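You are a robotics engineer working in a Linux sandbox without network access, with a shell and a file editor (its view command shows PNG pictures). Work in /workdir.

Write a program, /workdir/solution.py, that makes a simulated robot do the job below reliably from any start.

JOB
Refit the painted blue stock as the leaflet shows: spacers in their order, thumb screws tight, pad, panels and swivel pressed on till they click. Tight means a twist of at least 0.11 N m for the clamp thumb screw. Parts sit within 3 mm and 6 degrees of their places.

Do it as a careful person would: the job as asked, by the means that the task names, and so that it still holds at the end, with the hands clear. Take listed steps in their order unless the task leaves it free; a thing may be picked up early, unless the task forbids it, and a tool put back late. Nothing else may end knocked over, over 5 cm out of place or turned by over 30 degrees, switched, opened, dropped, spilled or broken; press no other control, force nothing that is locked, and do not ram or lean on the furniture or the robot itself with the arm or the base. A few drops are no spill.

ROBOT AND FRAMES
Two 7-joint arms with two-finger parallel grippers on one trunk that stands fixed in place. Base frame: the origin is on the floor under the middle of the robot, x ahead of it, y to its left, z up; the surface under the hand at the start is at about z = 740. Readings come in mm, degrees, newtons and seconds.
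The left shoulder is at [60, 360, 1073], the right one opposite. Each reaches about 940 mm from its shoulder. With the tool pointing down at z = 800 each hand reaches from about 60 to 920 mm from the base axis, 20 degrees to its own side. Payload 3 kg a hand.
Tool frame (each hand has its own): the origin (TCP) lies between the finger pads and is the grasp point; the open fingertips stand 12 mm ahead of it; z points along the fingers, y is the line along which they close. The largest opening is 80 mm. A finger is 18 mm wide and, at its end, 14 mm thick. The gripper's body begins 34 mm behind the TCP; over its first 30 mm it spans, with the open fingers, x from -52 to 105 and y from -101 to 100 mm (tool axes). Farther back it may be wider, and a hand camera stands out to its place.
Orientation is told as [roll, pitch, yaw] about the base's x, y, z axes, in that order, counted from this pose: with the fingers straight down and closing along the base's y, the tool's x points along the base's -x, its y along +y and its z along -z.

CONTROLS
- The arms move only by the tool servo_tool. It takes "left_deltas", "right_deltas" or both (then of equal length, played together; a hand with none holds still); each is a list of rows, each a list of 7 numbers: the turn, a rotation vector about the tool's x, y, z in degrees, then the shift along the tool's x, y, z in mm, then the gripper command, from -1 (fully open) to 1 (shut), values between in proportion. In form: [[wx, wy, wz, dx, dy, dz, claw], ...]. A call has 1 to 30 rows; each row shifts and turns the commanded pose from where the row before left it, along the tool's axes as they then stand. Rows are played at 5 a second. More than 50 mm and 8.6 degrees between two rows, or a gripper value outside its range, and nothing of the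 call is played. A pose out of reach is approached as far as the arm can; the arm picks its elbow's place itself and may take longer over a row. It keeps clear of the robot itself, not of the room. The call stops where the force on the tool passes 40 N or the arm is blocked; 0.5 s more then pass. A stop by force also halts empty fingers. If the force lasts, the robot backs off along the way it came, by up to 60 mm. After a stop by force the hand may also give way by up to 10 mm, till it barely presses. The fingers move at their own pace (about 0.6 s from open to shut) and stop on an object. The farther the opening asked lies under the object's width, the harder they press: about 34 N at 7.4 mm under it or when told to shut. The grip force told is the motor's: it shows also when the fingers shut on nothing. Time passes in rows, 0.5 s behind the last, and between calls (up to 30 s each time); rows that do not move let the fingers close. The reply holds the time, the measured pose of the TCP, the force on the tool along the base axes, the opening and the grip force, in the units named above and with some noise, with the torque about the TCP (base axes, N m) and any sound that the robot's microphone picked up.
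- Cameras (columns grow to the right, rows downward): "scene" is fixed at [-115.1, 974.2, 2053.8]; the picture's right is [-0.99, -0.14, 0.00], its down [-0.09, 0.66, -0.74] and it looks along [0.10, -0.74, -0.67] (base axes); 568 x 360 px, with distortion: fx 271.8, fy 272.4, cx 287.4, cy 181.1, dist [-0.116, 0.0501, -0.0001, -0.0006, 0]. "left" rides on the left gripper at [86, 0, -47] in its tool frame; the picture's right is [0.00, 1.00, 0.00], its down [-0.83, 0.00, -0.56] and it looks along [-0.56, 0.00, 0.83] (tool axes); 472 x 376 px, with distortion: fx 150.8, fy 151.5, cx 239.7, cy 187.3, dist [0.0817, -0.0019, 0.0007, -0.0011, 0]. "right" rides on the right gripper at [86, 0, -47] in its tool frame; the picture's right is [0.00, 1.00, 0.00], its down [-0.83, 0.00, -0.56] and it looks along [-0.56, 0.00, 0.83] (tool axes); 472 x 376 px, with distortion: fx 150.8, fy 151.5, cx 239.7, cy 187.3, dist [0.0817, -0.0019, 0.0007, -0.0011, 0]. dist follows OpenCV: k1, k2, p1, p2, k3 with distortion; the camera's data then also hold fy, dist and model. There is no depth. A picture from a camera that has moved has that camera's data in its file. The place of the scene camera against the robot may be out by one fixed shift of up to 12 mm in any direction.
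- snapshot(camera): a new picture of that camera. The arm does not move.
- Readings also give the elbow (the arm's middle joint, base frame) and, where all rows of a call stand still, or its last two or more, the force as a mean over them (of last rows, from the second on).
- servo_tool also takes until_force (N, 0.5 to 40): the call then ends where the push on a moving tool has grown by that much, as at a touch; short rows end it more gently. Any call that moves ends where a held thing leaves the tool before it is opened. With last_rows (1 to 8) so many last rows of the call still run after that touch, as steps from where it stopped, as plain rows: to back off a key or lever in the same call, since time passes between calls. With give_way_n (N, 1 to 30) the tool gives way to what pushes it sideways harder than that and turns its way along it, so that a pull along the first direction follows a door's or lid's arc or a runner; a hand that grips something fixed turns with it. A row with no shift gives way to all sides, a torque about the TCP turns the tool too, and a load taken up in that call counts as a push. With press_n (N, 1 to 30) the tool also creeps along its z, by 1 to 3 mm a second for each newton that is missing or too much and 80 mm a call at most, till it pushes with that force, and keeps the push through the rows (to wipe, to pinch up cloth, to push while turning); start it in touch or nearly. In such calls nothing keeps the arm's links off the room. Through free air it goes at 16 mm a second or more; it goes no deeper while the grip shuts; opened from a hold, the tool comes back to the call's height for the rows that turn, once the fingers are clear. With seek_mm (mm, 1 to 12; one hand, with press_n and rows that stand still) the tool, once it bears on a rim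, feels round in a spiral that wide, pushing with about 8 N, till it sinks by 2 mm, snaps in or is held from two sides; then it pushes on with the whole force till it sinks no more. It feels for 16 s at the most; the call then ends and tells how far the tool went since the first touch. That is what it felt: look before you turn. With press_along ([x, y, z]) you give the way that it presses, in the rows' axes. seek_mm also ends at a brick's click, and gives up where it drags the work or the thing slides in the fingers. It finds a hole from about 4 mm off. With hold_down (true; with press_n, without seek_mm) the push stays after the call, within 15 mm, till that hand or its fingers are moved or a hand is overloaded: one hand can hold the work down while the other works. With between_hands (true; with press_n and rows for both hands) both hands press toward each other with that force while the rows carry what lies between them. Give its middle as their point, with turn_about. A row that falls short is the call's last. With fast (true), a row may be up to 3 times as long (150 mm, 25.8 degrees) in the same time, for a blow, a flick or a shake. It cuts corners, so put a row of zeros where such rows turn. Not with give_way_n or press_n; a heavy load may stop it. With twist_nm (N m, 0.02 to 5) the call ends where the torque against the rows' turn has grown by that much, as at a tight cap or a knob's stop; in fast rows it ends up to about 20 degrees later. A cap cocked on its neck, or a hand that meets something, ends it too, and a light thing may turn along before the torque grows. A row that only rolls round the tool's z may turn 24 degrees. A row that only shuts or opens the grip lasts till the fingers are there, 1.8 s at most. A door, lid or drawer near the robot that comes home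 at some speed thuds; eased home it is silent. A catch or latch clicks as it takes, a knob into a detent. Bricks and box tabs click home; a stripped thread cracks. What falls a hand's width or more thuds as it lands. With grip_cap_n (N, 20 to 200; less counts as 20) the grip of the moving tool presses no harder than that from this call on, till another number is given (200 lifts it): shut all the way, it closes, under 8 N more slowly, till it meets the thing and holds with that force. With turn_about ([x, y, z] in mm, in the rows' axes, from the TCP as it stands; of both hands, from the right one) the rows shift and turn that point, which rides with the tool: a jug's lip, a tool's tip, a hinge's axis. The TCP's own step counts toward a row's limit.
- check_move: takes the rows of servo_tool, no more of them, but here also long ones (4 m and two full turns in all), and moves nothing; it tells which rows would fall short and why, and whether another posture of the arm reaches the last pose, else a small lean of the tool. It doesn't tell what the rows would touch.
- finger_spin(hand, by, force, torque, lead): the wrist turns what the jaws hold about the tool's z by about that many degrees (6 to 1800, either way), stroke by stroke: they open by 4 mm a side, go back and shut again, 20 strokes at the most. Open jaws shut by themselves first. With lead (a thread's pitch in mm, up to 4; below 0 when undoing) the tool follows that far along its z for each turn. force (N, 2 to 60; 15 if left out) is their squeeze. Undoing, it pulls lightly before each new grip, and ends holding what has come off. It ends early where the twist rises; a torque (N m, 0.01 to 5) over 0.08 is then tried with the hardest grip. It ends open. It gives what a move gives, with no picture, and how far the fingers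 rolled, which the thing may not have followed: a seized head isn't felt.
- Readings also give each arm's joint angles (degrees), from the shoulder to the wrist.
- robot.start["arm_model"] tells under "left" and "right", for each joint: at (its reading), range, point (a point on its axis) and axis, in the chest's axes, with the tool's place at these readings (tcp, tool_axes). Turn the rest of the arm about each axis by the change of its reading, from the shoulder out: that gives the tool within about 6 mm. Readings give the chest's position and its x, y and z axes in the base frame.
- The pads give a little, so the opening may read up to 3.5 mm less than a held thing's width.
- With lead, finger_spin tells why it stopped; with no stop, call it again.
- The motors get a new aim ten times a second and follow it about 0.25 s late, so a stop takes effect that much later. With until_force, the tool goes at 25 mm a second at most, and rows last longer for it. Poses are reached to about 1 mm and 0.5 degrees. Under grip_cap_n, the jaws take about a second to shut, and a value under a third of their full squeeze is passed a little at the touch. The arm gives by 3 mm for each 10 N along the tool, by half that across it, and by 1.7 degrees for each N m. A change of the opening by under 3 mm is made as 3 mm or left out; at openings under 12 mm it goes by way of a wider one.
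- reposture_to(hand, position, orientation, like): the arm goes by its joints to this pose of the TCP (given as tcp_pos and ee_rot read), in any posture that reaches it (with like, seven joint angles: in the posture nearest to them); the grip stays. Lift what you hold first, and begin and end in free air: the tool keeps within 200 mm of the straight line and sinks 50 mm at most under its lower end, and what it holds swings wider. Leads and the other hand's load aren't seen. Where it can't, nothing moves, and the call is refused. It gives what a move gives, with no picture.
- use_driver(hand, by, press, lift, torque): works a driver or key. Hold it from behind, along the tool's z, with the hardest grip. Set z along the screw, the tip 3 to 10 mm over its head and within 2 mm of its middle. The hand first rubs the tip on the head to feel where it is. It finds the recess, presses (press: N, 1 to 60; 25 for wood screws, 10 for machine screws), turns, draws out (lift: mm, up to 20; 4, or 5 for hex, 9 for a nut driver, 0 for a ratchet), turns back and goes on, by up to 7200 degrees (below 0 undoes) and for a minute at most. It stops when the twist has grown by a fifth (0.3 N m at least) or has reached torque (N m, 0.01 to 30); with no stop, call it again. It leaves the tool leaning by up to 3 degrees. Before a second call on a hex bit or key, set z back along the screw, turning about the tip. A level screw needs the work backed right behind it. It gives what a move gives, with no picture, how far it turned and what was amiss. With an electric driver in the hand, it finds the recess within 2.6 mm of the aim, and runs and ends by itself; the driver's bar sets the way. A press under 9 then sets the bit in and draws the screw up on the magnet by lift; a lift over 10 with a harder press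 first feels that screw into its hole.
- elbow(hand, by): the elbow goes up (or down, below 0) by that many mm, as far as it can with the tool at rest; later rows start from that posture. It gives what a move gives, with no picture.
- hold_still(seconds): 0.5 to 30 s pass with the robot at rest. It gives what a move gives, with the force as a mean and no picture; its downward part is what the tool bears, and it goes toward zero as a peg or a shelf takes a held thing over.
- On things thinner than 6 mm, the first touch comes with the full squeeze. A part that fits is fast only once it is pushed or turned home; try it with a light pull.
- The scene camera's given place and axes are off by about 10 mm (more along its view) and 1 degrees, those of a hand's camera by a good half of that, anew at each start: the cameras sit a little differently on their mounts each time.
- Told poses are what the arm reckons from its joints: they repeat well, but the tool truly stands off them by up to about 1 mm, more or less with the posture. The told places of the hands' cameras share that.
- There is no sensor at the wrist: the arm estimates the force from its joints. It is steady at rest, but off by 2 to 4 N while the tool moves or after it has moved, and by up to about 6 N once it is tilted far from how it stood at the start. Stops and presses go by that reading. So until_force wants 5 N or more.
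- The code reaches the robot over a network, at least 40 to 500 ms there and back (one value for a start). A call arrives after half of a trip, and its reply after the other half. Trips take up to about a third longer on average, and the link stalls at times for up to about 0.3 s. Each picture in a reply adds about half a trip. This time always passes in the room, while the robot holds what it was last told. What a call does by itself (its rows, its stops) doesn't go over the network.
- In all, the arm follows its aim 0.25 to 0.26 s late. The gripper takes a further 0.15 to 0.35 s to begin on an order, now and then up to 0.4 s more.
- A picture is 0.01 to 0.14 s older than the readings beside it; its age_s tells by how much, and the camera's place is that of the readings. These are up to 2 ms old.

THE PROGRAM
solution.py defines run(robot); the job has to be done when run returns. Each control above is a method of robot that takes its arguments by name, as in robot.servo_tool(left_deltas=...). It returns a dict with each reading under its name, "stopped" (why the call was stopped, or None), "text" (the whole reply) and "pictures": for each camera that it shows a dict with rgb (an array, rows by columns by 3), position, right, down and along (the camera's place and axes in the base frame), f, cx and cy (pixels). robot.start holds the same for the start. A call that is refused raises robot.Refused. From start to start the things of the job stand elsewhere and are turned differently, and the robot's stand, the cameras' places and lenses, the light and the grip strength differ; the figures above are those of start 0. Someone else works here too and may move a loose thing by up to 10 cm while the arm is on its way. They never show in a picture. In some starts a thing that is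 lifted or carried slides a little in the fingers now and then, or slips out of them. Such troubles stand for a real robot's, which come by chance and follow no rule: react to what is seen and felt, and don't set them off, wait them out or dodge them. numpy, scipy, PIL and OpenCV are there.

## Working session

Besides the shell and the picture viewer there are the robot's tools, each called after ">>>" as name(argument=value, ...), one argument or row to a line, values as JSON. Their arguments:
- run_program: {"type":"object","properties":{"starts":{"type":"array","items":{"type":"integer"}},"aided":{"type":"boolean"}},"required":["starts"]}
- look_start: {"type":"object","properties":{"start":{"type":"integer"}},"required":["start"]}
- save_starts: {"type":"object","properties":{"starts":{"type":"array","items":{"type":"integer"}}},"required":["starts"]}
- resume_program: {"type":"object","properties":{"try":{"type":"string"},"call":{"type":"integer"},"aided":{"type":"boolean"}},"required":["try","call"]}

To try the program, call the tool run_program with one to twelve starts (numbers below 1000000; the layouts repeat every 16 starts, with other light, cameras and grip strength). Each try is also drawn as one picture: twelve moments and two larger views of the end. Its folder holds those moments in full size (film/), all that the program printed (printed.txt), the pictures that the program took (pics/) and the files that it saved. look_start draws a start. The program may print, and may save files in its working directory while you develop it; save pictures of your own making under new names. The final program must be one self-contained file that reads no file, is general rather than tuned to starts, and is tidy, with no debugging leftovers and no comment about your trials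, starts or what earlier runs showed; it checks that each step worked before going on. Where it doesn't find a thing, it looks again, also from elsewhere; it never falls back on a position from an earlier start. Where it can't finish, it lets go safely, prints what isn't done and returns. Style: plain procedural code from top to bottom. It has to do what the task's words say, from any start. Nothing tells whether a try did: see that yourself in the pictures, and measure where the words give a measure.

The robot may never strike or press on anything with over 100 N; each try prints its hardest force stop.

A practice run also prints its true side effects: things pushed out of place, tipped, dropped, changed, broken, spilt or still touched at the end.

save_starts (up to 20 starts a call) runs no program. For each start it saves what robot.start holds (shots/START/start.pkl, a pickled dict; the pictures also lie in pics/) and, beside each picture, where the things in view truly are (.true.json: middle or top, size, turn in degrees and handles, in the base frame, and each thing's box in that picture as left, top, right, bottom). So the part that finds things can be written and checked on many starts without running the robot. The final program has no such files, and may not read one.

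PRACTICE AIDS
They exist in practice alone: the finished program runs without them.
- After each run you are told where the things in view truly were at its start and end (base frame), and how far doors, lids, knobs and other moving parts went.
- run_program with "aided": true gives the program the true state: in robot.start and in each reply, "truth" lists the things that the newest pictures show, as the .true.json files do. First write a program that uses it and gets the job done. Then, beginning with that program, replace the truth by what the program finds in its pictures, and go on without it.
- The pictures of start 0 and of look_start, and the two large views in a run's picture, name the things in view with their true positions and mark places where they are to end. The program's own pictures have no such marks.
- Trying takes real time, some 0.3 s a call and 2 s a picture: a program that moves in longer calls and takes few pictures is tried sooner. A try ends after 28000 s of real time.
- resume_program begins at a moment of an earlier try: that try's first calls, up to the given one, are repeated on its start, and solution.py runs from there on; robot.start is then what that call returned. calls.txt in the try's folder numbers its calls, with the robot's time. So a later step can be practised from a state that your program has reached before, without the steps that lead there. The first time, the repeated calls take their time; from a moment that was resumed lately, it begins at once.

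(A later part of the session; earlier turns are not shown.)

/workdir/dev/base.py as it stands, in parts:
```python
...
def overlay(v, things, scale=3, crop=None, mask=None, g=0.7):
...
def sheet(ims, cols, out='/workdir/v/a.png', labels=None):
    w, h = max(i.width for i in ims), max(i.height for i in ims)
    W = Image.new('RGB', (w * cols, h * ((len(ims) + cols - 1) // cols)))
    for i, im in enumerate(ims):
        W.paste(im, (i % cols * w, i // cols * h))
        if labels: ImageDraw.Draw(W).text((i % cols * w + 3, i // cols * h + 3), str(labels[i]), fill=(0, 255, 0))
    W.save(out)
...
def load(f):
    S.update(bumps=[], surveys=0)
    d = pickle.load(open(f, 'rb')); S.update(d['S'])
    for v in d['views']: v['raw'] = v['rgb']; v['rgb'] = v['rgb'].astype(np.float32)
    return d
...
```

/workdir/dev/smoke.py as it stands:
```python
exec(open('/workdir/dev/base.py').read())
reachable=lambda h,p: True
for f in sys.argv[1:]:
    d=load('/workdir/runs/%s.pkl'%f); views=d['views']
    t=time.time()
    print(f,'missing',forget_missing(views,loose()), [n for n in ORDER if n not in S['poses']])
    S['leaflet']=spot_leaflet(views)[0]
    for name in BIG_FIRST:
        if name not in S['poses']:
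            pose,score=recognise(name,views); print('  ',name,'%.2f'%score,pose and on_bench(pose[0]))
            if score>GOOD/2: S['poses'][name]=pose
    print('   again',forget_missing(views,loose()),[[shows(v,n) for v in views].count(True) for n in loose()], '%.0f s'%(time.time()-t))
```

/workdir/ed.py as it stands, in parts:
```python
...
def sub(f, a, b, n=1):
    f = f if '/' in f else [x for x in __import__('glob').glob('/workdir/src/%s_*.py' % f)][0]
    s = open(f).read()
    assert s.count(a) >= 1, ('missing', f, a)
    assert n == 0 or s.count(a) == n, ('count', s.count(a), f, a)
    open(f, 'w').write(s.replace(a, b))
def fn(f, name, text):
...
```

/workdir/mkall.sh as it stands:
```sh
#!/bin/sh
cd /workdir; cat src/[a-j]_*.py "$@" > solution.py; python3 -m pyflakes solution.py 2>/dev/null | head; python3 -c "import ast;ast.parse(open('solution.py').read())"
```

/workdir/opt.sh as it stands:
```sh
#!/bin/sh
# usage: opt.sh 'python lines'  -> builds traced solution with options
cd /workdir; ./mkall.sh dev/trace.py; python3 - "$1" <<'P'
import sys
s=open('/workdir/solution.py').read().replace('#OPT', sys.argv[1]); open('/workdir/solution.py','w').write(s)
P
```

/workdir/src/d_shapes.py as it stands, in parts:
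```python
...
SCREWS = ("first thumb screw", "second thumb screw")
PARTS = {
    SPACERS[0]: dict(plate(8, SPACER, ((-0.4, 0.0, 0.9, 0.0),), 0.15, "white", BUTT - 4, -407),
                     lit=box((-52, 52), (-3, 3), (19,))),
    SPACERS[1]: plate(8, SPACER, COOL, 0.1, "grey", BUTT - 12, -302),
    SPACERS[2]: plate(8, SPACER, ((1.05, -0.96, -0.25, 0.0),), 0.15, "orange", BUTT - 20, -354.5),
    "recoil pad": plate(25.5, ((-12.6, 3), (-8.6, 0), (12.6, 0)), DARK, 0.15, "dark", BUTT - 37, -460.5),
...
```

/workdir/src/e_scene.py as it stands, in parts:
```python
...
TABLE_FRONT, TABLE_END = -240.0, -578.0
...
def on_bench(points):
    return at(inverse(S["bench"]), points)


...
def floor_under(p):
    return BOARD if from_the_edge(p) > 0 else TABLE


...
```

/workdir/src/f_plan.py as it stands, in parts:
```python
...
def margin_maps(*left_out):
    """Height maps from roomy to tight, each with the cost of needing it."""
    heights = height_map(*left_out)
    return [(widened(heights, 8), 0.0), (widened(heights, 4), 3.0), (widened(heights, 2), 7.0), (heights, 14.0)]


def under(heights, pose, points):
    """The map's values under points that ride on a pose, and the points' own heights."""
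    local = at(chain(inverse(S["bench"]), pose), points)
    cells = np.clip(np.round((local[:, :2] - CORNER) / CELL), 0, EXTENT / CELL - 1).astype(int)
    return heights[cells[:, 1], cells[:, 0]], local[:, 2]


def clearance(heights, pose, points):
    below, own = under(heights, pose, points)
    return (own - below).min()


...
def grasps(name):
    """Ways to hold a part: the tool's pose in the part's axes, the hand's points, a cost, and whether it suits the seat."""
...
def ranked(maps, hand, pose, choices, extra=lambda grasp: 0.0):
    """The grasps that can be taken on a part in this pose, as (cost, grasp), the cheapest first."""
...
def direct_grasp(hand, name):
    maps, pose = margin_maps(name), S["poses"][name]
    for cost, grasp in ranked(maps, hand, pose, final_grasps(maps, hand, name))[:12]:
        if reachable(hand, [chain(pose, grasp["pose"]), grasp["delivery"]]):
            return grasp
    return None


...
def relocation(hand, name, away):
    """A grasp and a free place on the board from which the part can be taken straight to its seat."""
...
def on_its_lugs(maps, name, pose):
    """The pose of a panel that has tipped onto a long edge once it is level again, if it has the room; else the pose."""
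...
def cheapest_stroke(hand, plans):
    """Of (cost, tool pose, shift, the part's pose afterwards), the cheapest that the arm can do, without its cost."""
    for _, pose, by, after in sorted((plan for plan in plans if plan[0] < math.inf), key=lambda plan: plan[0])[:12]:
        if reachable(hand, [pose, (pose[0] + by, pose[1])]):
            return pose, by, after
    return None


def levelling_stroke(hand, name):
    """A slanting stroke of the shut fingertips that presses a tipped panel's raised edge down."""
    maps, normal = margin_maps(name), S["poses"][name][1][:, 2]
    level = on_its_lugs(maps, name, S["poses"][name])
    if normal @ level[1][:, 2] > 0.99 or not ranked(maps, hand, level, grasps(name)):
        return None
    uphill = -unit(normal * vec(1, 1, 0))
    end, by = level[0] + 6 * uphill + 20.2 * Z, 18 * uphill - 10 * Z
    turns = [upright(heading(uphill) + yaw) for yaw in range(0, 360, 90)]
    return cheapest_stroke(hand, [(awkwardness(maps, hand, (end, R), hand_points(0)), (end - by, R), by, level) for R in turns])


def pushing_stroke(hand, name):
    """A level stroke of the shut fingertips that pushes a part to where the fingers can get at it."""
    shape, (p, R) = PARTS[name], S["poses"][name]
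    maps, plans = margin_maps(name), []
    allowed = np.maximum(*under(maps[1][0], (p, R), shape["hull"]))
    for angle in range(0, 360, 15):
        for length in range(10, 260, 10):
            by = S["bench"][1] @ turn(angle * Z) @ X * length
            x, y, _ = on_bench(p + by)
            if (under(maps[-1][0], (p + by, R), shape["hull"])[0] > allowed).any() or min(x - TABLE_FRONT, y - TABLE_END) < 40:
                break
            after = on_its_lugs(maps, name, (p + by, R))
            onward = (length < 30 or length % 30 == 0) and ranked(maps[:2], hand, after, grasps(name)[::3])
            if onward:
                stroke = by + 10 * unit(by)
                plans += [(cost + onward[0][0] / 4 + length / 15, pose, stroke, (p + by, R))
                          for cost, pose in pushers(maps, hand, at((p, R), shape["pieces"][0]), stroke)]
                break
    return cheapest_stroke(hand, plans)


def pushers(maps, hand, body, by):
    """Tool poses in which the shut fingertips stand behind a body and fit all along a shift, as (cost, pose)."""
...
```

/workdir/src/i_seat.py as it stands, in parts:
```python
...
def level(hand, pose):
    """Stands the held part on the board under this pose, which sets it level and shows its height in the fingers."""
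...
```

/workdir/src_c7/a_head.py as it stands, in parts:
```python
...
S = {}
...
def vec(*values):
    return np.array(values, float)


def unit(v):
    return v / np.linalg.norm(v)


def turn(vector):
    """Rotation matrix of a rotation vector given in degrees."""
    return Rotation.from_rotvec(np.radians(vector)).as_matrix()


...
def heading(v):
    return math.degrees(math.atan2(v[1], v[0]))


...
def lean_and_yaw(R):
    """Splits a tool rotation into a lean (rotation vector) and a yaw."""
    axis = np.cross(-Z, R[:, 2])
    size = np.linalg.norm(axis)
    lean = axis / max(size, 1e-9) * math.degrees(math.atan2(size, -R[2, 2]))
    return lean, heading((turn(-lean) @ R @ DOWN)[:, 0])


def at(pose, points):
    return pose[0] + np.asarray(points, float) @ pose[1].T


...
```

```bash
cd /workdir && cat > /tmp/v1.py <<'P'
exec(open('/workdir/dev/base.py').read())
ims=[]
for f in ['048_start3/fit139','051_start3/fit129','051_start3/fit145']:
    d=load('/workdir/runs/%s.pkl'%f)
    pose=d['result'][0]
    print(f, on_bench(pose[0]), pose[1][:,2], S['bench'], S['leaflet'])
    for n,p in S['poses'].items(): print('   ',n,on_bench(p[0]))
    for v in d['views'][:3]:
        ims.append(overlay(v,[(PARTS['carbon panel'],pose)],scale=2,crop=(500,400)))
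sheet(ims,3)
P
python3 /tmp/v1.py
```

```text
048_start3/fit139 [129.13  57.27 747.23] [0.45 0.03 0.89] (array([626.3 ,  43.41,   0.  ]), array([[ 1.,  0.,  0.],
       [-0.,  1.,  0.],
       [ 0.,  0.,  1.]])) (array([796.26, -64.66,   0.  ]), array([[ 1.  , -0.05,  0.  ],
       [ 0.05,  1.  ,  0.  ],
       [ 0.  ,  0.  ,  1.  ]]))
    swivel [-157.   202.5  779.5]
    carbon panel [128.99  57.8  746.65]
    white spacer [   2.16 -170.84  784.77]
    grey spacer [   2.27 -179.    784.44]
    orange spacer [   1.71 -186.79  785.01]
    recoil pad [   1.7  -204.33  785.23]
    cheek rest [-60.18 -72.93 784.29]
    first thumb screw [-23.68 -33.5  821.27]
    second thumb screw [ -24.92 -112.91  820.8 ]
    rubber panel [ 27.61  99.04 803.03]
051_start3/fit129 [122.46 151.76 747.41] [0.45 0.05 0.89] (array([626.34,  43.4 ,   0.  ]), array([[ 1.,  0.,  0.],
       [-0.,  1.,  0.],
       [ 0.,  0.,  1.]])) (array([792.2 , -64.82,   0.  ]), array([[ 1.  , -0.05,  0.  ],
       [ 0.05,  1.  ,  0.  ],
       [ 0.  ,  0.  ,  1.  ]]))
    swivel [-157.   202.5  779.5]
    carbon panel [129.1  148.47 747.36]
    white spacer [  -1.39 -171.16  784.83]
    grey spacer [  -1.54 -179.15  784.91]
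    orange spacer [  -1.82 -186.8   784.92]
    recoil pad [  -2.19 -204.61  785.83]
    cheek rest [-62.34 -71.37 784.14]
    first thumb screw [-25.64 -33.86 822.43]
    second thumb screw [ -27.28 -112.56  820.98]
    rubber panel [ 27.78  98.51 803.36]
051_start3/fit145 [116.35 151.76 747.42] [0.46 0.01 0.89] (array([626.34,  43.4 ,   0.  ]), array([[ 1.,  0.,  0.],
       [-0.,  1.,  0.],
       [ 0.,  0.,  1.]])) (array([792.2 , -64.82,   0.  ]), array([[ 1.  , -0.05,  0.  ],
       [ 0.05,  1.  ,  0.  ],
       [ 0.  ,  0.  ,  1.  ]]))
    swivel [-157.   202.5  779.5]
    carbon panel [119.07 151.8  748.  ]
    white spacer [  -1.39 -171.16  784.83]
    grey spacer [  -1.54 -179.15  784.91]
    orange spacer [  -1.82 -186.8   784.92]
    recoil pad [  -2.19 -204.61  785.83]
    cheek rest [-62.34 -71.37 784.14]
    first thumb screw [-25.64 -33.86 822.43]
    second thumb screw [ -27.28 -112.56  820.98]
    rubber panel [ 27.78  98.51 803.36]
```

View /workdir/v/a.png

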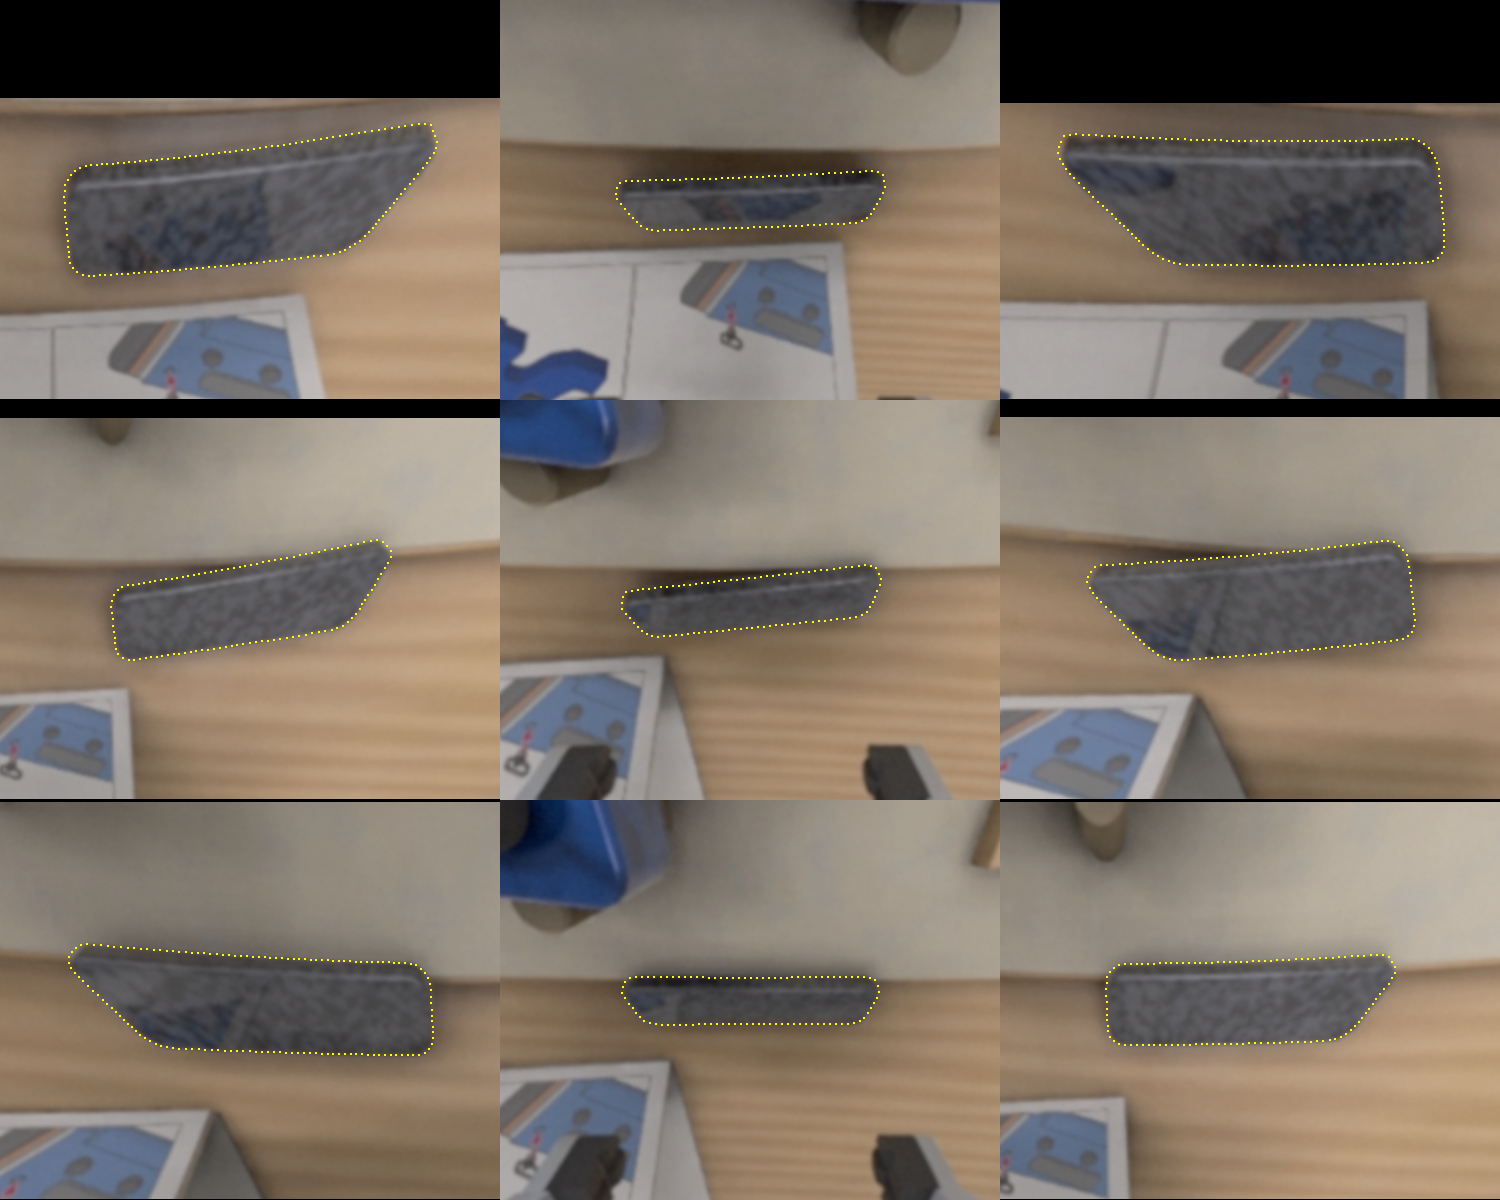

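```bash
cd /workdir && cat > /tmp/p2.py <<'P'
exec(open('/workdir/dev/base.py').read())
reachable = lambda h, p: True
for f in ['048_start3/fit139','051_start3/fit129','051_start3/fit145']:
    d = load('/workdir/runs/%s.pkl' % f); name = d['name']; S['poses'][name] = pose = d['result'][0]
    hand='left'; shape=PARTS[name]; p,R=pose
    maps=margin_maps(name)
    allowed = np.maximum(*under(maps[1][0], (p, R), shape["hull"]))
    print(f, on_bench(p))
    for angle in (0,15,345,75,90):
        for length in range(10, 260, 10):
            by = S["bench"][1] @ turn(angle * Z) @ X * length
            if (under(maps[-1][0], (p + by, R), shape["hull"])[0] > allowed).any(): print('  ',angle,length,'blocked'); break
            after = on_its_lugs(maps, name, (p + by, R))
            onward = ranked(maps[:2], hand, after, grasps(name)[::3])
            on2 = ranked(maps, hand, after, grasps(name))
            if on2: print('  ',angle,length,'level',after[1][2,2], len(onward), len(on2), 'pushers', len(pushers(maps, hand, at((p, R), shape["pieces"][0]), by+10*unit(by))))
            if onward: break
P
python3 /tmp/p2.py
```

```text
048_start3/fit139 [129.13  57.27 747.23]
   0 20 blocked
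   15 20 blocked
   345 20 blocked
   75 60 blocked
   90 250 level 1.0 8 35 pushers 0
051_start3/fit129 [122.46 151.76 747.41]
   0 20 blocked
   15 20 blocked
   345 20 blocked
   75 60 level 0.9999999999999999 10 43 pushers 0
   90 170 blocked
051_start3/fit145 [116.35 151.76 747.42]
   0 20 level 1.0 6 25 pushers 83
   15 20 level 1.0 7 22 pushers 34
   345 20 level 1.0 6 15 pushers 66
   75 60 level 1.0 15 43 pushers 0
   90 170 blocked
```

```bash
cd /workdir && grep -H "nudge" runs/04[5-9]*/log.txt runs/05*/log.txt | grep -v 051_start3 | cut -c1-220; grep -n -A12 "nudge" runs/051_start3/log.txt | head -40 | cut -c1-200; cat dev/trace.py
```

```text
runs/048_start10/log.txt: 102   110   nudge cheek rest from [-151.6 -267.9  766. ] (array([ 0., -0.,  0.]), -90.09054071314988) by [ 0.1 40.   0. ]
runs/048_start10/log.txt: 104   120 TROUBLE <run_path>.Trouble: the left hand met something on its way down ['f', 'refit', 'clear_zone', 'set_aside', 'rearrange', 'f', 'nudge', 'lower']
runs/048_start10/log.txt: 148   158   nudge cheek rest from [-125.2 -310.5  778. ] (array([ 0., -0.,  0.]), 74.90945928685014) by [10.4 38.6  0. ]
runs/048_start10/log.txt: 168   185   nudge cheek rest from [ -21.3 -217.   766. ] (array([ 0., -0.,  0.]), 89.90945928685016) by [-40.    0.1   0. ]
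runs/048_start10/log.txt: 268   284   nudge cheek rest from [-117.2 -291.8  778. ] (array([ 0., -0.,  0.]), 89.90945928685012) by [ 0.1 40.   0. ]
runs/048_start10/log.txt: 271   300 TROUBLE <run_path>.Trouble: the right hand met something on its way down ['f', 'refit', 'clear_zone', 'set_aside', 'rearrange', 'f', 'nudge', 'lower']
runs/048_start10/log.txt: 317   339   nudge cheek rest from [-117.3 -291.9  778. ] (array([ 0., -0.,  0.]), 89.90945928685012) by [ 0.1 40.   0. ]
runs/048_start10/log.txt: 320   353 TROUBLE <run_path>.Trouble: the right hand met something on its way down ['f', 'refit', 'clear_zone', 'set_aside', 'rearrange', 'f', 'nudge', 'lower']
runs/048_start10/log.txt: 365   394   nudge cheek rest from [-117.2 -291.8  778. ] (array([ 0., -0.,  0.]), 89.90945928685012) by [ 0.1 40.   0. ]
runs/048_start10/log.txt: 368   410 TROUBLE <run_path>.Trouble: the right hand met something on its way down ['f', 'refit', 'clear_zone', 'set_aside', 'rearrange', 'f', 'nudge', 'lower']
runs/048_start10/log.txt: 413   448   nudge cheek rest from [-117.  -291.9  778. ] (array([ 0., -0.,  0.]), 89.90945928685012) by [ 0.1 40.   0. ]
runs/048_start10/log.txt: 416   463 TROUBLE <run_path>.Trouble: the right hand met something on its way down ['f', 'refit', 'clear_zone', 'set_aside', 'rearrange', 'f', 'nudge', 'lower']
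runs/050_start10/log.txt: 134   161   nudge cheek rest from [-234.9 -205.4  766. ] (array([ 0., -0.,  0.]), -90.05181237744446) by [40. -0.  0.]
runs/050_start10/log.txt: 158   218   nudge cheek rest from [-109.2 -248.9  771.5] (array([ 0., -0.,  0.]), 104.94818762255557) by [-10.3  38.6   0. ]
runs/050_start10/log.txt: 248   319   nudge cheek rest from [-147.1 -247.7  766. ] (array([ 0., -0.,  0.]), -105.05181237744445) by [10.4 38.6  0. ]
runs/050_start10/log.txt: 273   371   nudge cheek rest from [-121.1 -215.4  772. ] (array([ 0., -0.,  0.]), -90.05181237744446) by [ 0. 40.  0.]
runs/050_start10/log.txt: 347   463   nudge cheek rest from [-71.9 -81.2 777.9] (array([-12., -16.,   0.]), -135.05181237744446) by [-28.3 -28.3   0. ]
runs/050_start10/log.txt: 369   494   nudge cheek rest from [-129.8 -202.3  773.4] (array([ 0., -0.,  0.]), -165.05181237744446) by [-10.3  38.6   0. ]
runs/050_start10/log.txt: 444   586   nudge cheek rest from [-235.3 -138.7  766. ] (array([ 0., -0.,  0.]), -90.05181237744446) by [40. -0.  0.]
runs/050_start10/log.txt: 466   630   nudge cheek rest from [-75.4 -79.3 781.2] (array([ 0., -0.,  0.]), -120.05181237744446) by [-20.  -34.6   0. ]
runs/050_start10/log.txt: 553   734   nudge cheek rest from [ -81.7 -195.2  773.3] (array([ 0., -0.,  0.]), -135.05181237744446) by [-28.3  28.3   0. ]
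runs/050_start10/log.txt: 575   768   nudge cheek rest from [-115.2 -170.   772.3] (array([ 0., -0.,  0.]), -60.05181237744445) by [-20.   34.7   0. ]
runs/050_start10/log.txt: 674   888   nudge cheek rest from [-132.2 -139.2  772.4] (array([ 0., -0.,  0.]), -60.05181237744445) by [-20.   34.7   0. ]
runs/050_start10/log.txt: 918  1182   nudge second thumb screw from [-76.7 -81.2 773.5] (array([ 0., -0.,  0.]), -150.05181237744443) by [-20.   34.7   0. ]
157: 839  1326   nudge carbon panel from [133.4 -18.4 764.4] (array([ 0.,  7., -0.]), 13.925046717905936) by [  0.1 100.    0. ]
158- 845  1345      feel left [  0.1 100.    0. ] went 100.9 at [134.6  82.5 763.9] F [ 0.8 -0.2  0.3] 
159- 862  1360    fit carbon panel score 0.57 at [122.5 151.8 747.4] yaw 6.5 tilt 27.1 | err [ 0.3  0.  -0.1] true yaw -84.0 tilt 29 pics [129]
160: 863  1360   nudge carbon panel from [130.8 152.8 778.2] (array([ 0., -0.,  0.]), -173.25309247003625) by [-17.9  -2.1 -10. ]
161- 870  1378      feel left [-17.9  -2.1 -10. ] went 15.0 at [116.4 151.3 773.4] F [-0.5  0.8  2.4] stop
162- 888  1397    fit carbon panel score 0.53 at [120.2 152.1 747.5] yaw 3.4 tilt 27.1 | err [-0.   0.4 -0. ] true yaw -86.0 tilt 29 pics [133]
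163: 889  1397   nudge carbon panel from [128.5 152.9 778.2] (array([ 0., -0.,  0.]), -174.62789644381985) by [-17.9  -1.7 -10. ]
164- 899  1416      feel left [-17.9  -1.7 -10. ] went 12.7 at [116.5 151.9 773.8] F [-1.1 -1.5  3.7] stop
165- 917  1435    fit carbon panel score 0.60 at [118.9 152.1 747.4] yaw 2.4 tilt 27.0 | err [ 0.7  0.4 -0.1] true yaw -87.0 tilt 29 pics [137]
166: 918  1435   nudge carbon panel from [127.2 152.7 778.2] (array([ 0., -0.,  0.]), -176.4113727756603) by [-18.   -1.1 -10. ]
167- 928  1455      feel left [-18.   -1.1 -10. ] went 15.2 at [112.7 151.1 773.3] F [ 0.5 -1.3  2.9] stop
168- 946  1474    fit carbon panel score 0.61 at [116.8 151.8 747.2] yaw 0.5 tilt 26.8 | err [ 0.6  0.  -0.3] true yaw -89.0 tilt 29 pics [141]
169: 947  1474   nudge carbon panel from [125.2 151.9 778.2] (array([ 0., -0.,  0.]), -178.79606620269183) by [-18.   -0.4 -10. ]
170- 957  1494      feel left [-18.   -0.4 -10. ] went 13.9 at [112.2 151.4 773.1] F [1.6 0.1 4.7] stop
171- 975  1513    fit carbon panel score 0.61 at [116.3 151.8 747.4] yaw 0.1 tilt 27.5 | err [ 0.2  1.  -0. ] true yaw -90.0 tilt 29 pics [145]
172: 976  1513   nudge carbon panel from [124.6 151.9 778.2] (array([ 0., -0.,  0.]), -179.21219840007046) by [-18.   -0.2 -10. ]
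173- 983  1531      feel left [-18.   -0.2 -10. ] went 15.3 at [109.9 151.6 773.3] F [-1.1  0.1  4.3] stop
174- 985  1533 TROUBLE <run_path>.Trouble: the carbon panel cannot be gripped for its seat ['f', 'refit', 'bring', 'drop_in', 'fetch']
175- 987  1536 PART carbon panel real 895
176- 987  1536   survey
177-1016  1567    leaflet [ 170. -108.    0.] 2.9 score 0.61
178-1029  1580    stock [  1.4   0.5 784. ] yaw -1.7 err [ 0.7 -0.1 -1. ] yaw -1.0
179-1043  1592    fit carbon panel score 0.61 at [116.  151.6 747.5] yaw 0.0 tilt 27.5 | err [-0.2  0.8  0. ] true yaw -90.0 tilt 30 pics [159]
180:1044  1592   nudge carbon panel from [124.3 151.6 778.2] (array([ 0., -0.,  0.]), -179.71803051392726) by [-18.   -0.1 -10. ]
181-1050  1609      feel left [-18.   -0.1 -10. ] went 14.9 at [110.2 151.3 773. ] F [ 1.2 -1.1  3.2] stop
182-1067  1627    fit carbon panel score 0.60 at [116.3 151.6 747. ] yaw -0.1 tilt 27.3 | err [ 0.1  0.9 -0.5] true yaw -90.0 tilt 29 pics [163]
183:1068  1627   nudge carbon panel from [124.6 151.7 778.2] (array([ 0., -0.,  0.]), -179.26837131853782) by [-18.   -0.2 -10. ]
184-1078  1646      feel left [-18.   -0.2 -10. ] went 13.5 at [111.8 151.8 773.4] F [-0.8 -0.1  1.1] stop
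185-1095  1664    fit carbon panel score 0.59 at [116.5 152.1 747.5] yaw 0.3 tilt 27.8 | err [0.3 0.3 0. ] true yaw -90.0 tilt 29 pics [167]
186:1096  1664   nudge carbon panel from [124.8 152.1 778.2] (array([ 0., -0.,  0.]), -179.6263025616127) by [-18.   -0.1 -10. ]
187-1104  1683      feel left [-18.   -0.1 -10. ] went 13.9 at [111.8 151.3 773.1] F [ 0.7 -0.4  3.2] stop
188-1121  1702    fit carbon panel score 0.60 at [116.  152.  747.5] yaw -0.0 tilt 28.2 | err [0.8 0.3 0. ] true yaw -90.0 tilt 30 pics [171]
189:1122  1702   nudge carbon panel from [124.2 152.1 778.2] (array([ 0., -0.,  0.]), -179.39108170314776) by [-18.   -0.2 -10. ]
190-1132  1722      feel left [-18.   -0.2 -10. ] went 13.3 at [111.8 151.7 773.1] F [ 0.8 -1.1  2.6] stop
191-1149  1740    fit carbon panel score 0.60 at [116.2 152.1 747.4] yaw -0.0 tilt 27.7 | err [-0.   0.3 -0.1] true yaw -90.0 tilt 29 pics [175]
192:1150  1740   nudge carbon panel from [124.4 152.2 778.2] (array([ 0., -0.,  0.]), -179.43426975292817) by [-18.   -0.2 -10. ]
193-1157  1757      feel left [-18.   -0.2 -10. ] went 16.4 at [108.5 152.1 773.2] F [ 3.1 -1.7  6.2] 
194-1174  1775    fit carbon panel score 0.55 at [115.6 152.5 748. ] yaw 0.0 tilt 28.1 | err [ 0.4  0.7 -0.5] true yaw -90.0 tilt 30 pics [179]
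195:1175  1775   nudge carbon panel from [123.8 152.6 778.2] (array([ 0., -0.,  0.]), -179.53867268745148) by [-18.   -0.1 -10. ]
196-1185  1795      feel left [-18.   -0.1 -10. ] went 13.9 at [110.7 151.8 773.3] F [ 1.6 -0.6  3.1] stop


import pickle, time, traceback
np.set_printoptions(suppress=True, precision=1, linewidth=220)
DBG = dict(n=0, truth=[], t0=time.time(), calls=0)
LOG = open('log.txt', 'a')
def log(*a):
    print('%4d %5.0f' % (DBG['calls'], S['reply']['time_s']), *a, file=LOG); LOG.flush()
KEY = {'white spacer': 'white butt', 'grey spacer': 'grey butt', 'orange spacer': 'orange butt', 'recoil pad': 'recoil', 'cheek rest': 'cheek', SCREWS[0]: 'screw', SCREWS[1]: 'screw', 'carbon panel': 'carbon', 'rubber panel': 'rubber', 'swivel': 'swivel'}
def true_of(key, near):
    T = [t for t in DBG['truth'] if key in t['name']]
    return min(T, key=lambda t: np.linalg.norm(t['centre'] - near)) if T else None
def versus(name, pose):
    P = PARTS[name]['points']; c = at(pose, (P.min(0) + P.max(0)) / 2); t = true_of(KEY[name], c)
    s = 'at %s yaw %.1f tilt %.1f' % (on_bench(pose[0]), heading(pose[1][:, 0]), np.degrees(np.arccos(np.clip(pose[1][2, 2], -1, 1))))
    return s + (' | err %s true yaw %s tilt %s' % (c - t['centre'], t['yaw'], t['tilt']) if t else '')
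class Counting:
    def __init__(s, r): s.r = r; s.start = r.start; s.Refused = r.Refused
    def __getattr__(s, n):
        def f(**k):
            DBG['calls'] += 1; r = getattr(s.r, n)(**k)
            if r.get('truth') is not None and n == 'snapshot':
                t = r['truth']; DBG['truth'] = t['things'] if isinstance(t, dict) else t
            if SPY and n == 'servo_tool' and SPY[0] <= DBG['calls'] <= SPY[1]:
                q = s.r.snapshot(camera=SPY[2]); t = q['truth']; t = t['things'] if isinstance(t, dict) else t
                log('        spy', on_bench(r[SPY[2] + '_tcp_pos']), r[SPY[2] + '_ee_rot'], r[SPY[2] + '_grip_width'], r[SPY[2] + '_ft_force'], [(x['name'][:6], on_bench(x['centre']), x['yaw'], x['tilt']) for x in t if any(k in x['name'] for k in SPY[3:])])
            if SPY and DBG['calls'] > SPY[1]: raise SystemExit
            if n not in ('snapshot', 'check_move'):
                for l in r['text'].split('\n'):
                    if l.startswith(('heard', 'fingers rolled')): log('     ', l)
                if r['stopped'] and 'changed by' not in r['stopped']: log('      STOP', r['stopped'][:150])
            elif n == 'check_move' and not r['text'].startswith('every'): log('      unreachable', r['text'][r['text'].find('fall short') + 10:][:110].replace('\n', ' '))
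            return r
        return f
def wrapf(fn, after=None, before=None):
    orig = globals()[fn]
    def f(*a, **k):
        if before: before(*a, **k)
        r = orig(*a, **k)
        if after: after(r, *a, **k)
        return r
    globals()[fn] = f
def state(): return {k: v for k, v in S.items() if k != 'robot'}
def snap_after(v, hand):
    DBG['n'] += 1; v['id'] = DBG['n']
def bf(r, name, guesses, views):
    near = np.linalg.norm(eye(views[0])[0] - r[0][0]) < 200 and len(views) <= 3
    if near or r[1] > 0.1: log('   fit' if near else '   far', name, 'score %.2f' % r[1], versus(name, r[0]), 'pics', [v.get('id') for v in views][:1])
    if near: pickle.dump(dict(name=name, guesses=guesses, views=[slim(v) for v in views], S=state(), result=r, truth=DBG['truth']), open('fit%03d.pkl' % views[0]['id'], 'wb'))
def slim(v): return dict(v, maps={}, rgb=np.round(v['rgb']).astype(np.uint8))
def stock_after(r, *a):
    t = true_of('butt stock', S['stock'][0])
    log('   stock', on_bench(S['stock'][0]), 'yaw %.1f' % heading(S['stock'][1][:, 0]), ('err %s yaw %s' % (S['stock'][0] - t['centre'], t['yaw'] + 90)) if t else '')
def inhand_before(hand): DBG['h0'] = S['held'][hand][1]
def inhand_after(r, hand):
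    name, held = S['held'][hand][:2]
    if PARTS[name]['kind'] == 'plate': return
    log('   inhand', name, 'shift', held[0] - DBG['h0'][0], 'turn', angle_of(held[1] @ DBG['h0'][1].T), 'w', opening(hand), versus(name, chain(tool(hand), held)), 'pic', DBG['n'])
    pickle.dump(dict(name=name, views=[slim(DBG['view'])], before=DBG['h0'], S=state(), result=held, truth=DBG['truth']), open('hand%03d.pkl' % DBG['n'], 'wb'))
def gdesc(g, pose): 
    R = chain(pose, g['pose'])[1]
    return 'cost %.1f lean %s yaw %.0f at %s cant %s' % (g['cost'], lean_and_yaw(R)[0][:2], lean_and_yaw(R)[1], g['pose'][0], g['cant'])
wrapf('snap', lambda v, h: (snap_after(v, h), DBG.update(view=v)))
wrapf('best_fit', bf)
wrapf('refit_stock', stock_after)
wrapf('calibrate', lambda r, h: (log('calibrated', h, S['mount'][h], S['white'][h]), stock_after(r)))
wrapf('look_in_hand', inhand_after, inhand_before)
wrapf('spot_leaflet', lambda r, v: (log('   leaflet', on_bench(r[0][0]), '%.1f score %.2f' % (heading(r[0][1][:, 0]), r[1])), pickle.dump(dict(views=[slim(x) for x in v], S=state()), open('survey%03d.pkl' % DBG['n'], 'wb'))))
wrapf('pick', lambda r, h, n, g: log('   picked w', opening(h)), lambda h, n, g: log('  pick', h, n, gdesc(g, S['poses'][n])))
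wrapf('carry', None, lambda h, n, g, p: log('  carry', n, 'to', on_bench(p[0]), 'yaw %.0f' % heading(p[1][:, 1])))
wrapf('nudge', None, lambda h, n, s, by, a: log('  nudge', n, 'from', on_bench(s[0]), lean_and_yaw(s[1]), 'by', by))
wrapf('feel', lambda r, h, by, *a, **k: log('     feel', h, by, 'went %.1f' % r, 'at', on_bench(tool(h)[0]), 'F', force(h), 'stop' if S['reply']['stopped'] else ''))
wrapf('press', lambda r, h, w, n, **k: log('     press', h, n, 'at', on_bench(tool(h)[0]), 'F', force(h)))
wrapf('creep_both', lambda r, l, rr, *a: log('     creep', l, 'L', on_bench(tool('left')[0]), force('left'), 'R', on_bench(tool('right')[0]), force('right')))
wrapf('pinch', lambda r, p: log('     pinched L', on_bench(tool('left')[0]), force('left'), 'R', on_bench(tool('right')[0]), force('right')))
wrapf('forget_missing', lambda r, v, n: r and log('   MISSING', [x for x in n if x not in S['poses']]))
def checkpoint(name):
    DBG['tries'] = DBG.get('tries', []) + [name]
    if DBG['tries'].count(name) > MAXTRY: raise SystemExit
    log('PART', name, 'real %.0f' % (time.time() - DBG['t0']))
    pickle.dump(state(), open('state%04d.pkl' % DBG['calls'], 'wb'))
wrapf('refit', lambda r, n: log('  home' if r else '  NOT HOME', n), checkpoint)
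wrapf('withdraw', None, lambda: log('TROUBLE', traceback.format_exc().strip().split('\n')[-1], [f.name for f in traceback.extract_tb(__import__('sys').exc_info()[2])][1:]))
wrapf('survey', None, lambda: log('  survey'))
_run = run
RESUME = None
SPY = EXP = None
MAXTRY = 4
def spy(hand, *keys):
    q = S['robot'].snapshot(camera=hand); r = S['reply']
    log('        spy', [(x['name'][:6], on_bench(x['centre']).tolist().__repr__() and np.round(on_bench(x['centre']), 1).tolist(), x['yaw'], x['tilt']) for x in DBG['truth'] if any(k in x['name'] for k in keys)])
#OPT
def run(robot):
    global prepare, ORDER, RESUME
    if isinstance(RESUME, list):
        RESUME = ['/workdir/runs/%s.pkl' % r for r in RESUME]
        RESUME = min(RESUME, key=lambda f: abs((lambda d: d.get('S', d))(pickle.load(open(f, 'rb')))['reply']['time_s'] - robot.start['time_s']))
    if RESUME:
        st = pickle.load(open(RESUME, 'rb')); DBG['calls'] = int(RESUME[-8:-4]) if 'state' in RESUME else 0
        if 'S' in st:
            st['S']['poses'][st['name']] = st['result'][0]; st = st['S']
        if EXP:
            S.update(st, robot=Counting(robot)); return EXP()
        def prepare():
            S.update(st); S.setdefault('stale', False); return True
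        ORDER = [n for n in ORDER if n not in st['done']]
        if 'left_tcp_pos' not in robot.start: robot.start.update(st['reply'])
    _run(Counting(robot))
    log('END real %.0f' % (time.time() - DBG['t0']))
    S['robot'].snapshot(camera='left'); st = true_of('butt stock', S['stock'][0])
    if st:
        for n in ORDER:
            P = PARTS[n]['points']; R = turn((st['yaw'] + 90) * Z); want = np.array(st['centre']) + R @ (vec(*PARTS[n]['seat']) + (P.min(0) + P.max(0)) / 2)
            t = true_of(KEY[n], want)
            if t: log('FINAL', n, t['centre'] - want, 'yaw', t['yaw'] - st['yaw'], 'tilt', t['tilt'])
```

```bash
cd /workdir && cat ed.py && cat > /tmp/e1.py <<'P'
import sys; sys.path.insert(0,'/workdir')
from ed import *
fn('f', 'on_its_lugs', '''def on_its_lugs(name, pose):
    """The pose that a panel which has tipped onto a long edge has once it is level again; else the pose itself."""
    p, R = pose
    foot = p - 8 * R[:, 2]
    tipped = name == "carbon panel" and abs(R[2, 0]) > 0.25 and foot[2] < floor_under(foot) + 3
    return (vec(foot[0], foot[1], floor_under(foot) + 8), turn(heading(R[:, 0]) * Z)) if tipped else pose


def cramped(maps, name, pose):
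    return clearance(maps[1][0], pose, PARTS[name]["points"]) < -3
''')
sub('f', '''    level = on_its_lugs(maps, name, S["poses"][name])
    if normal @ level[1][:, 2] > 0.99 or not ranked(maps, hand, level, grasps(name)):''',
'''    level = on_its_lugs(name, S["poses"][name])
    if normal @ level[1][:, 2] > 0.99 or cramped(maps, name, level) or not ranked(maps, hand, level, grasps(name)):''')
fn('f', 'pushing_stroke', '''def free_run(heights, name, way):
    """The lengths, in steps of 10 mm, by which a part can slide along a way without running into anything."""
    (p, R), hull, lengths = S["poses"][name], PARTS[name]["hull"], []
    allowed = np.maximum(*under(heights, (p, R), hull)) + 1
    for length in range(10, 260, 10):
        x, y, _ = on_bench(p + length * way)
        if (under(heights, (p + length * way, R), hull)[0] > allowed).any() or min(x - TABLE_FRONT, y - TABLE_END) < 40:
            break
        lengths.append(length)
    return lengths


def pushing_stroke(hand, name):
    """A level stroke of the shut fingertips that pushes a part to where the fingers can get at it, or further still."""
    def prospect(by):
        after = on_its_lugs(name, (p + by, R))
        onward = ranked(maps[:2], hand, after, grasps(name)[::3])
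        return onward[0][0] / 4 + 20 * cramped(maps, name, after) if onward else math.inf

    (p, R), maps, plans = S["poses"][name], margin_maps(name), []
    lenient = cv2.erode(maps[-1][0], np.ones((3, 3), np.uint8))
    for angle in range(0, 360, 15):
        way = S["bench"][1] @ turn(angle * Z) @ X
        lengths = free_run(lenient, name, way)
        least = next((length for length in lengths[2::3] if prospect(length * way) < math.inf), None)
        for length in {least, min(least + 30, lengths[-1])} if least else ():
            worth, stroke = prospect(length * way) + least / 15 - (length - least) / 5, (length + 10) * way
            if worth < math.inf:
                plans += [(cost + worth, pose, stroke, (p + length * way, R))
                          for cost, pose in pushers(maps, hand, at((p, R), PARTS[name]["pieces"][0]), stroke)]
    return cheapest_stroke(hand, plans)
''')
P
python3 /tmp/e1.py && cat > /tmp/p3.py <<'P'
exec(open('/workdir/dev/base.py').read())
reachable = lambda h, p: True
d = load('/workdir/runs/048_start3/fit139.pkl'); name = d['name']; pose = d['result'][0]
for dx,dy in ((0,0),(-7,100),(-7,125),(-12,125),(-7,150),(0,125),(5,125),(25,125),(50,125)):
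    S['poses'][name]=(pose[0]+vec(dx,dy,0),pose[1]); hand='left'
    t=time.time(); g=direct_grasp(hand,name); r=relocation(hand,name,0); l=levelling_stroke(hand,name); q=pushing_stroke(hand,name)
    print(on_bench(S['poses'][name][0]), 'direct',bool(g),'reloc',bool(r),'level',l and (on_bench(l[0][0]), l[1]),'push', q and (on_bench(q[0][0]), lean_and_yaw(q[0][1]), q[1]), '%.1f'%(time.time()-t))
P
python3 /tmp/p3.py
```

```text
import sys
def sub(f, a, b, n=1):
    f = f if '/' in f else [x for x in __import__('glob').glob('/workdir/src/%s_*.py' % f)][0]
    s = open(f).read()
    assert s.count(a) >= 1, ('missing', f, a)
    assert n == 0 or s.count(a) == n, ('count', s.count(a), f, a)
    open(f, 'w').write(s.replace(a, b))
def fn(f, name, text):
    import re
    f = [x for x in __import__('glob').glob('/workdir/src/%s_*.py' % f)][0]
    s = open(f).read()
    m = re.search(r'^def %s\(.*?(?=^\S|\Z)' % name, s, re.S | re.M)
    m2 = re.search(r'^def %s\(.*?\n(?=\n\n\S|\Z)' % name, s, re.S | re.M)
    assert m2, name
    end = m2.end()
    if not text: end = min(len(s), end + 2)
    open(f, 'w').write(s[:m2.start()] + (text.strip('\n') + '\n' if text else '') + s[end:])
[129.13  57.27 747.23] direct False reloc False level None push (array([133.46, -18.72, 762.5 ]), (array([ 0.,  7., -0.]), 13.978233903850988), array([  0.04, 100.  ,   0.  ])) 5.8
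[122.1  157.27 747.23] direct False reloc False level None push (array([ 88.79, 220.53, 766.  ]), (array([ 0., -0.,  0.]), -150.02176609614898), array([ 19.99, -34.65,   0.  ])) 12.2
[122.09 182.27 747.23] direct False reloc False level None push (array([ 87.83, 182.46, 766.  ]), (array([ 0., -0.,  0.]), -90.02176609614901), array([70.  , -0.03,  0.  ])) 26.6
[117.09 182.27 747.23] direct False reloc False level None push (array([ 82.83, 182.45, 766.  ]), (array([ 0., -0.,  0.]), -90.02176609614901), array([70.  , -0.03,  0.  ])) 26.6
[122.08 207.27 747.23] direct False reloc False level None push (array([ 82.44, 196.  , 766.  ]), (array([ 0., -0.,  0.]), -75.02176609614902), array([67.62, 18.09,  0.  ])) 39.2
[129.09 182.27 747.23] direct False reloc False level None push (array([ 94.83, 182.46, 766.  ]), (array([ 0., -0.,  0.]), -90.02176609614901), array([70.  , -0.03,  0.  ])) 24.4
[134.09 182.27 747.23] direct False reloc False level None push (array([ 99.83, 182.46, 766.  ]), (array([ 0., -0.,  0.]), -90.02176609614901), array([70.  , -0.03,  0.  ])) 23.0
[154.09 182.28 747.23] direct False reloc False level (array([162.43, 182.79, 778.2 ]), array([-17.97,  -1.09, -10.  ])) push (array([117.19, 182.47, 767.61]), (array([ 0., -7.,  0.]), -90.02176609614901), array([70.  , -0.03,  0.  ])) 23.4
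[179.09 182.29 747.23] direct False reloc False level (array([187.43, 182.8 , 778.2 ]), array([-17.97,  -1.09, -10.  ])) push (array([139.17, 182.48, 757.38]), (array([  0., -16.,   0.]), -90.02176609614901), array([70.  , -0.03,  0.  ])) 24.3
```

```bash
cd /workdir && cat > /tmp/e1.py <<'P'
import sys; sys.path.insert(0,'/workdir')
from ed import *
sub('f', '''        lengths = free_run(lenient, name, way)
''', '''        lengths = free_run(lenient, name, way)
        oblique = abs(math.sin(math.radians(2 * (heading(way) - heading(R[:, 0]))))) * (name not in SCREWS)
''')
sub('f', '''prospect(length * way) + least / 15 - (length - least) / 5, (length + 10) * way''', '''prospect(length * way) + 35 * oblique + least / 15 - (length - least) / 5, (length + 10) * way''')
P
python3 /tmp/e1.py; sed -i 's/for dx,dy in .*/for dx,dy in ((0,0),(-7,95),(-7,100),(-12,95),(-7,110),(-7,125)):/' /tmp/p3.py; python3 /tmp/p3.py
```

```text
[129.13  57.27 747.23] direct False reloc False level None push (array([133.46, -18.72, 762.5 ]), (array([ 0.,  7., -0.]), 13.978233903850988), array([  0.04, 100.  ,   0.  ])) 5.4
[122.1  152.27 747.23] direct False reloc False level None push (array([ 88.79, 215.53, 766.  ]), (array([ 0., -0.,  0.]), -150.02176609614898), array([ 19.99, -34.65,   0.  ])) 11.4
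[122.1  157.27 747.23] direct False reloc False level None push (array([ 88.79, 220.53, 766.  ]), (array([ 0., -0.,  0.]), -150.02176609614898), array([ 19.99, -34.65,   0.  ])) 12.4
[117.1  152.27 747.23] direct False reloc False level None push (array([ 72.43, 200.23, 766.  ]), (array([ 0., -0.,  0.]), -135.02176609614898), array([ 28.27, -28.3 ,   0.  ])) 11.1
[122.09 167.27 747.23] direct False reloc False level None push (array([ 83.89, 157.95, 770.16]), (array([-12.,  11.,   0.]), -75.02176609614902), array([67.62, 18.09,  0.  ])) 18.5
[122.09 182.27 747.23] direct False reloc False level None push (array([ 87.83, 182.46, 766.  ]), (array([ 0., -0.,  0.]), -90.02176609614901), array([70.  , -0.03,  0.  ])) 25.1
```

```bash
cd /workdir && cat > /tmp/e1.py <<'P'
import sys; sys.path.insert(0,'/workdir')
from ed import *
sub('f', '''for length in lengths[2::3] if''', '''for length in lengths[:2] + lengths[2::3] if''')
P
python3 /tmp/e1.py; python3 /tmp/p3.py; cat > /tmp/p4.py <<'P'
exec(open('/workdir/dev/base.py').read())
d = load('/workdir/runs/051_start3/fit129.pkl'); name = d['name']; S['poses'][name]=p,R = d['result'][0]
maps=margin_maps(name); lenient = cv2.erode(maps[-1][0], np.ones((3, 3), np.uint8))
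for a in (0,15,75,90):
    way=S["bench"][1] @ turn(a * Z) @ X
    L=free_run(lenient,name,way); print(a,L[-1:] )
    for l in L[:5]:
        after=on_its_lugs(name,(p+l*way,R))
        ps=pushers(maps,'left',at((p, R), PARTS[name]["pieces"][0]),(l+10)*way)
        print('  ',l,len(ranked(maps[:2],'left',after,grasps(name)[::3])),cramped(maps,name,after),len(ps), ps and min(c for c,_ in ps))
P
python3 /tmp/p4.py
```

```text
[129.13  57.27 747.23] direct False reloc False level None push (array([133.46, -18.72, 762.5 ]), (array([ 0.,  7., -0.]), 13.978233903850988), array([  0.04, 100.  ,   0.  ])) 9.8
[122.1  152.27 747.23] direct False reloc False level None push (array([ 88.75, 142.18, 768.12]), (array([ 0., 11., -0.]), -165.02176609614898), array([28.98,  7.75,  0.  ])) 23.2
[122.1  157.27 747.23] direct False reloc False level None push (array([ 88.5 , 149.18, 769.74]), (array([-12.,  11.,   0.]), 14.97823390385101), array([28.98,  7.75,  0.  ])) 25.3
[117.1  152.27 747.23] direct False reloc False level None push (array([ 82.83, 154.53, 767.6 ]), (array([-12.,  -0.,   0.]), -90.02176609614901), array([30.  , -0.01,  0.  ])) 24.9
[122.09 167.27 747.23] direct False reloc False level None push (array([ 93.75, 167.46, 768.04]), (array([ 0.,  7., -0.]), -0.021766096148996723), array([30.  , -0.01,  0.  ])) 29.3
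[122.09 182.27 747.23] direct False reloc False level None push (array([ 87.83, 182.46, 766.  ]), (array([ 0., -0.,  0.]), -90.02176609614901), array([50.  , -0.02,  0.  ])) 37.0
0 [10]
   10 6 True 91 1.000000000000004
15 [10]
   10 6 True 66 2.039446287096818
75 [170]
   10 6 True 0 []
   20 7 True 0 []
   30 8 True 0 []
   40 8 True 0 []
   50 9 True 0 []
90 [160]
   10 6 True 1 18.170786927899915
   20 7 True 0 []
   30 8 True 0 []
   40 8 True 0 []
   50 8 True 0 []
```

```bash
cd /workdir && ./opt.sh 'ORDER=("rubber panel","carbon panel");MAXTRY=2' && python3 dev/smoke.py 051_start3/survey021 2>&1 | tail -12
```

```text
051_start3/survey021 missing False ['cheek rest', 'first thumb screw', 'second thumb screw', 'rubber panel', 'carbon panel']
   cheek rest 0.79 [-172.75 -425.92  768.78]
   carbon panel 0.37 [128.44  57.76 747.63]
   rubber panel 0.73 [-63.52 324.27 760.38]
   first thumb screw 0.66 [-161.97   10.13  764.6 ]
   second thumb screw 0.30 [128.09 143.53 754.63]
   again False [1, 1, 1, 2, 1, 2, 2, 2, 2, 2] 10 s
```

>>> run_program(
  starts=[3],
  aided=true,
)

```text
start 3: the program ran to its end; ended at 566 s after 424 calls; force stops 0; side effects: none; picture: runs/052_start3/film.png
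truly, at the start (base frame, mm): white butt spacer middle [635.0, -364.0, 771.0], turned 0.0 degrees; grey butt spacer middle [635.0, -259.0, 771.0], turned 0.0 degrees; orange butt spacer middle [635.0, -312.0, 771.0], turned 0.0 degrees; blue cheek rest middle [458.0, -405.0, 771.0], turned -170.0 degrees; black recoil pad middle [635.0, -418.0, 771.0], turned 0.0 degrees; clamp thumb screw middle [766.0, 186.0, 749.0], turned -37.0 degrees; clamp thumb screw middle [477.0, 54.0, 766.0], turned 89.0 degrees; carbon side panel middle [755.0, 100.0, 748.0], turned -87.0 degrees; rubber grip panel middle [563.0, 367.0, 762.0], turned -144.0 degrees; push button swivel middle [469.0, 245.0, 784.0], turned 0.0 degrees; blue butt stock middle [626.0, 43.0, 785.0], turned -90.0 degrees; beige work board middle [580.0, -30.0, 764.0], turned -90.0 degrees
truly, at the end (base frame, mm): white butt spacer middle [635.0, -364.0, 771.0], turned 0.0 degrees; grey butt spacer middle [635.0, -259.0, 771.0], turned 0.0 degrees; orange butt spacer middle [635.0, -312.0, 771.0], turned 0.0 degrees; blue cheek rest middle [458.0, -405.0, 771.0], turned -170.0 degrees; black recoil pad middle [635.0, -418.0, 771.0], turned 0.0 degrees; clamp thumb screw middle [504.0, 116.0, 766.0], turned -47.0 degrees; clamp thumb screw middle [477.0, 54.0, 766.0], turned 89.0 degrees; carbon side panel middle [651.0, -5.0, 805.0], turned -90.0 degrees; rubber grip panel middle [652.0, 141.0, 806.0], turned -90.0 degrees; push button swivel middle [469.0, 245.0, 784.0], turned 0.0 degrees; blue butt stock middle [627.0, 43.0, 785.0], turned -90.0 degrees; beige work board middle [580.0, -30.0, 764.0], turned -90.0 degrees; stock leaflet middle [893.0, -58.0, 873.0], turned -87.0 degrees
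trying again: the second thumb screw was not gripped well
done
```

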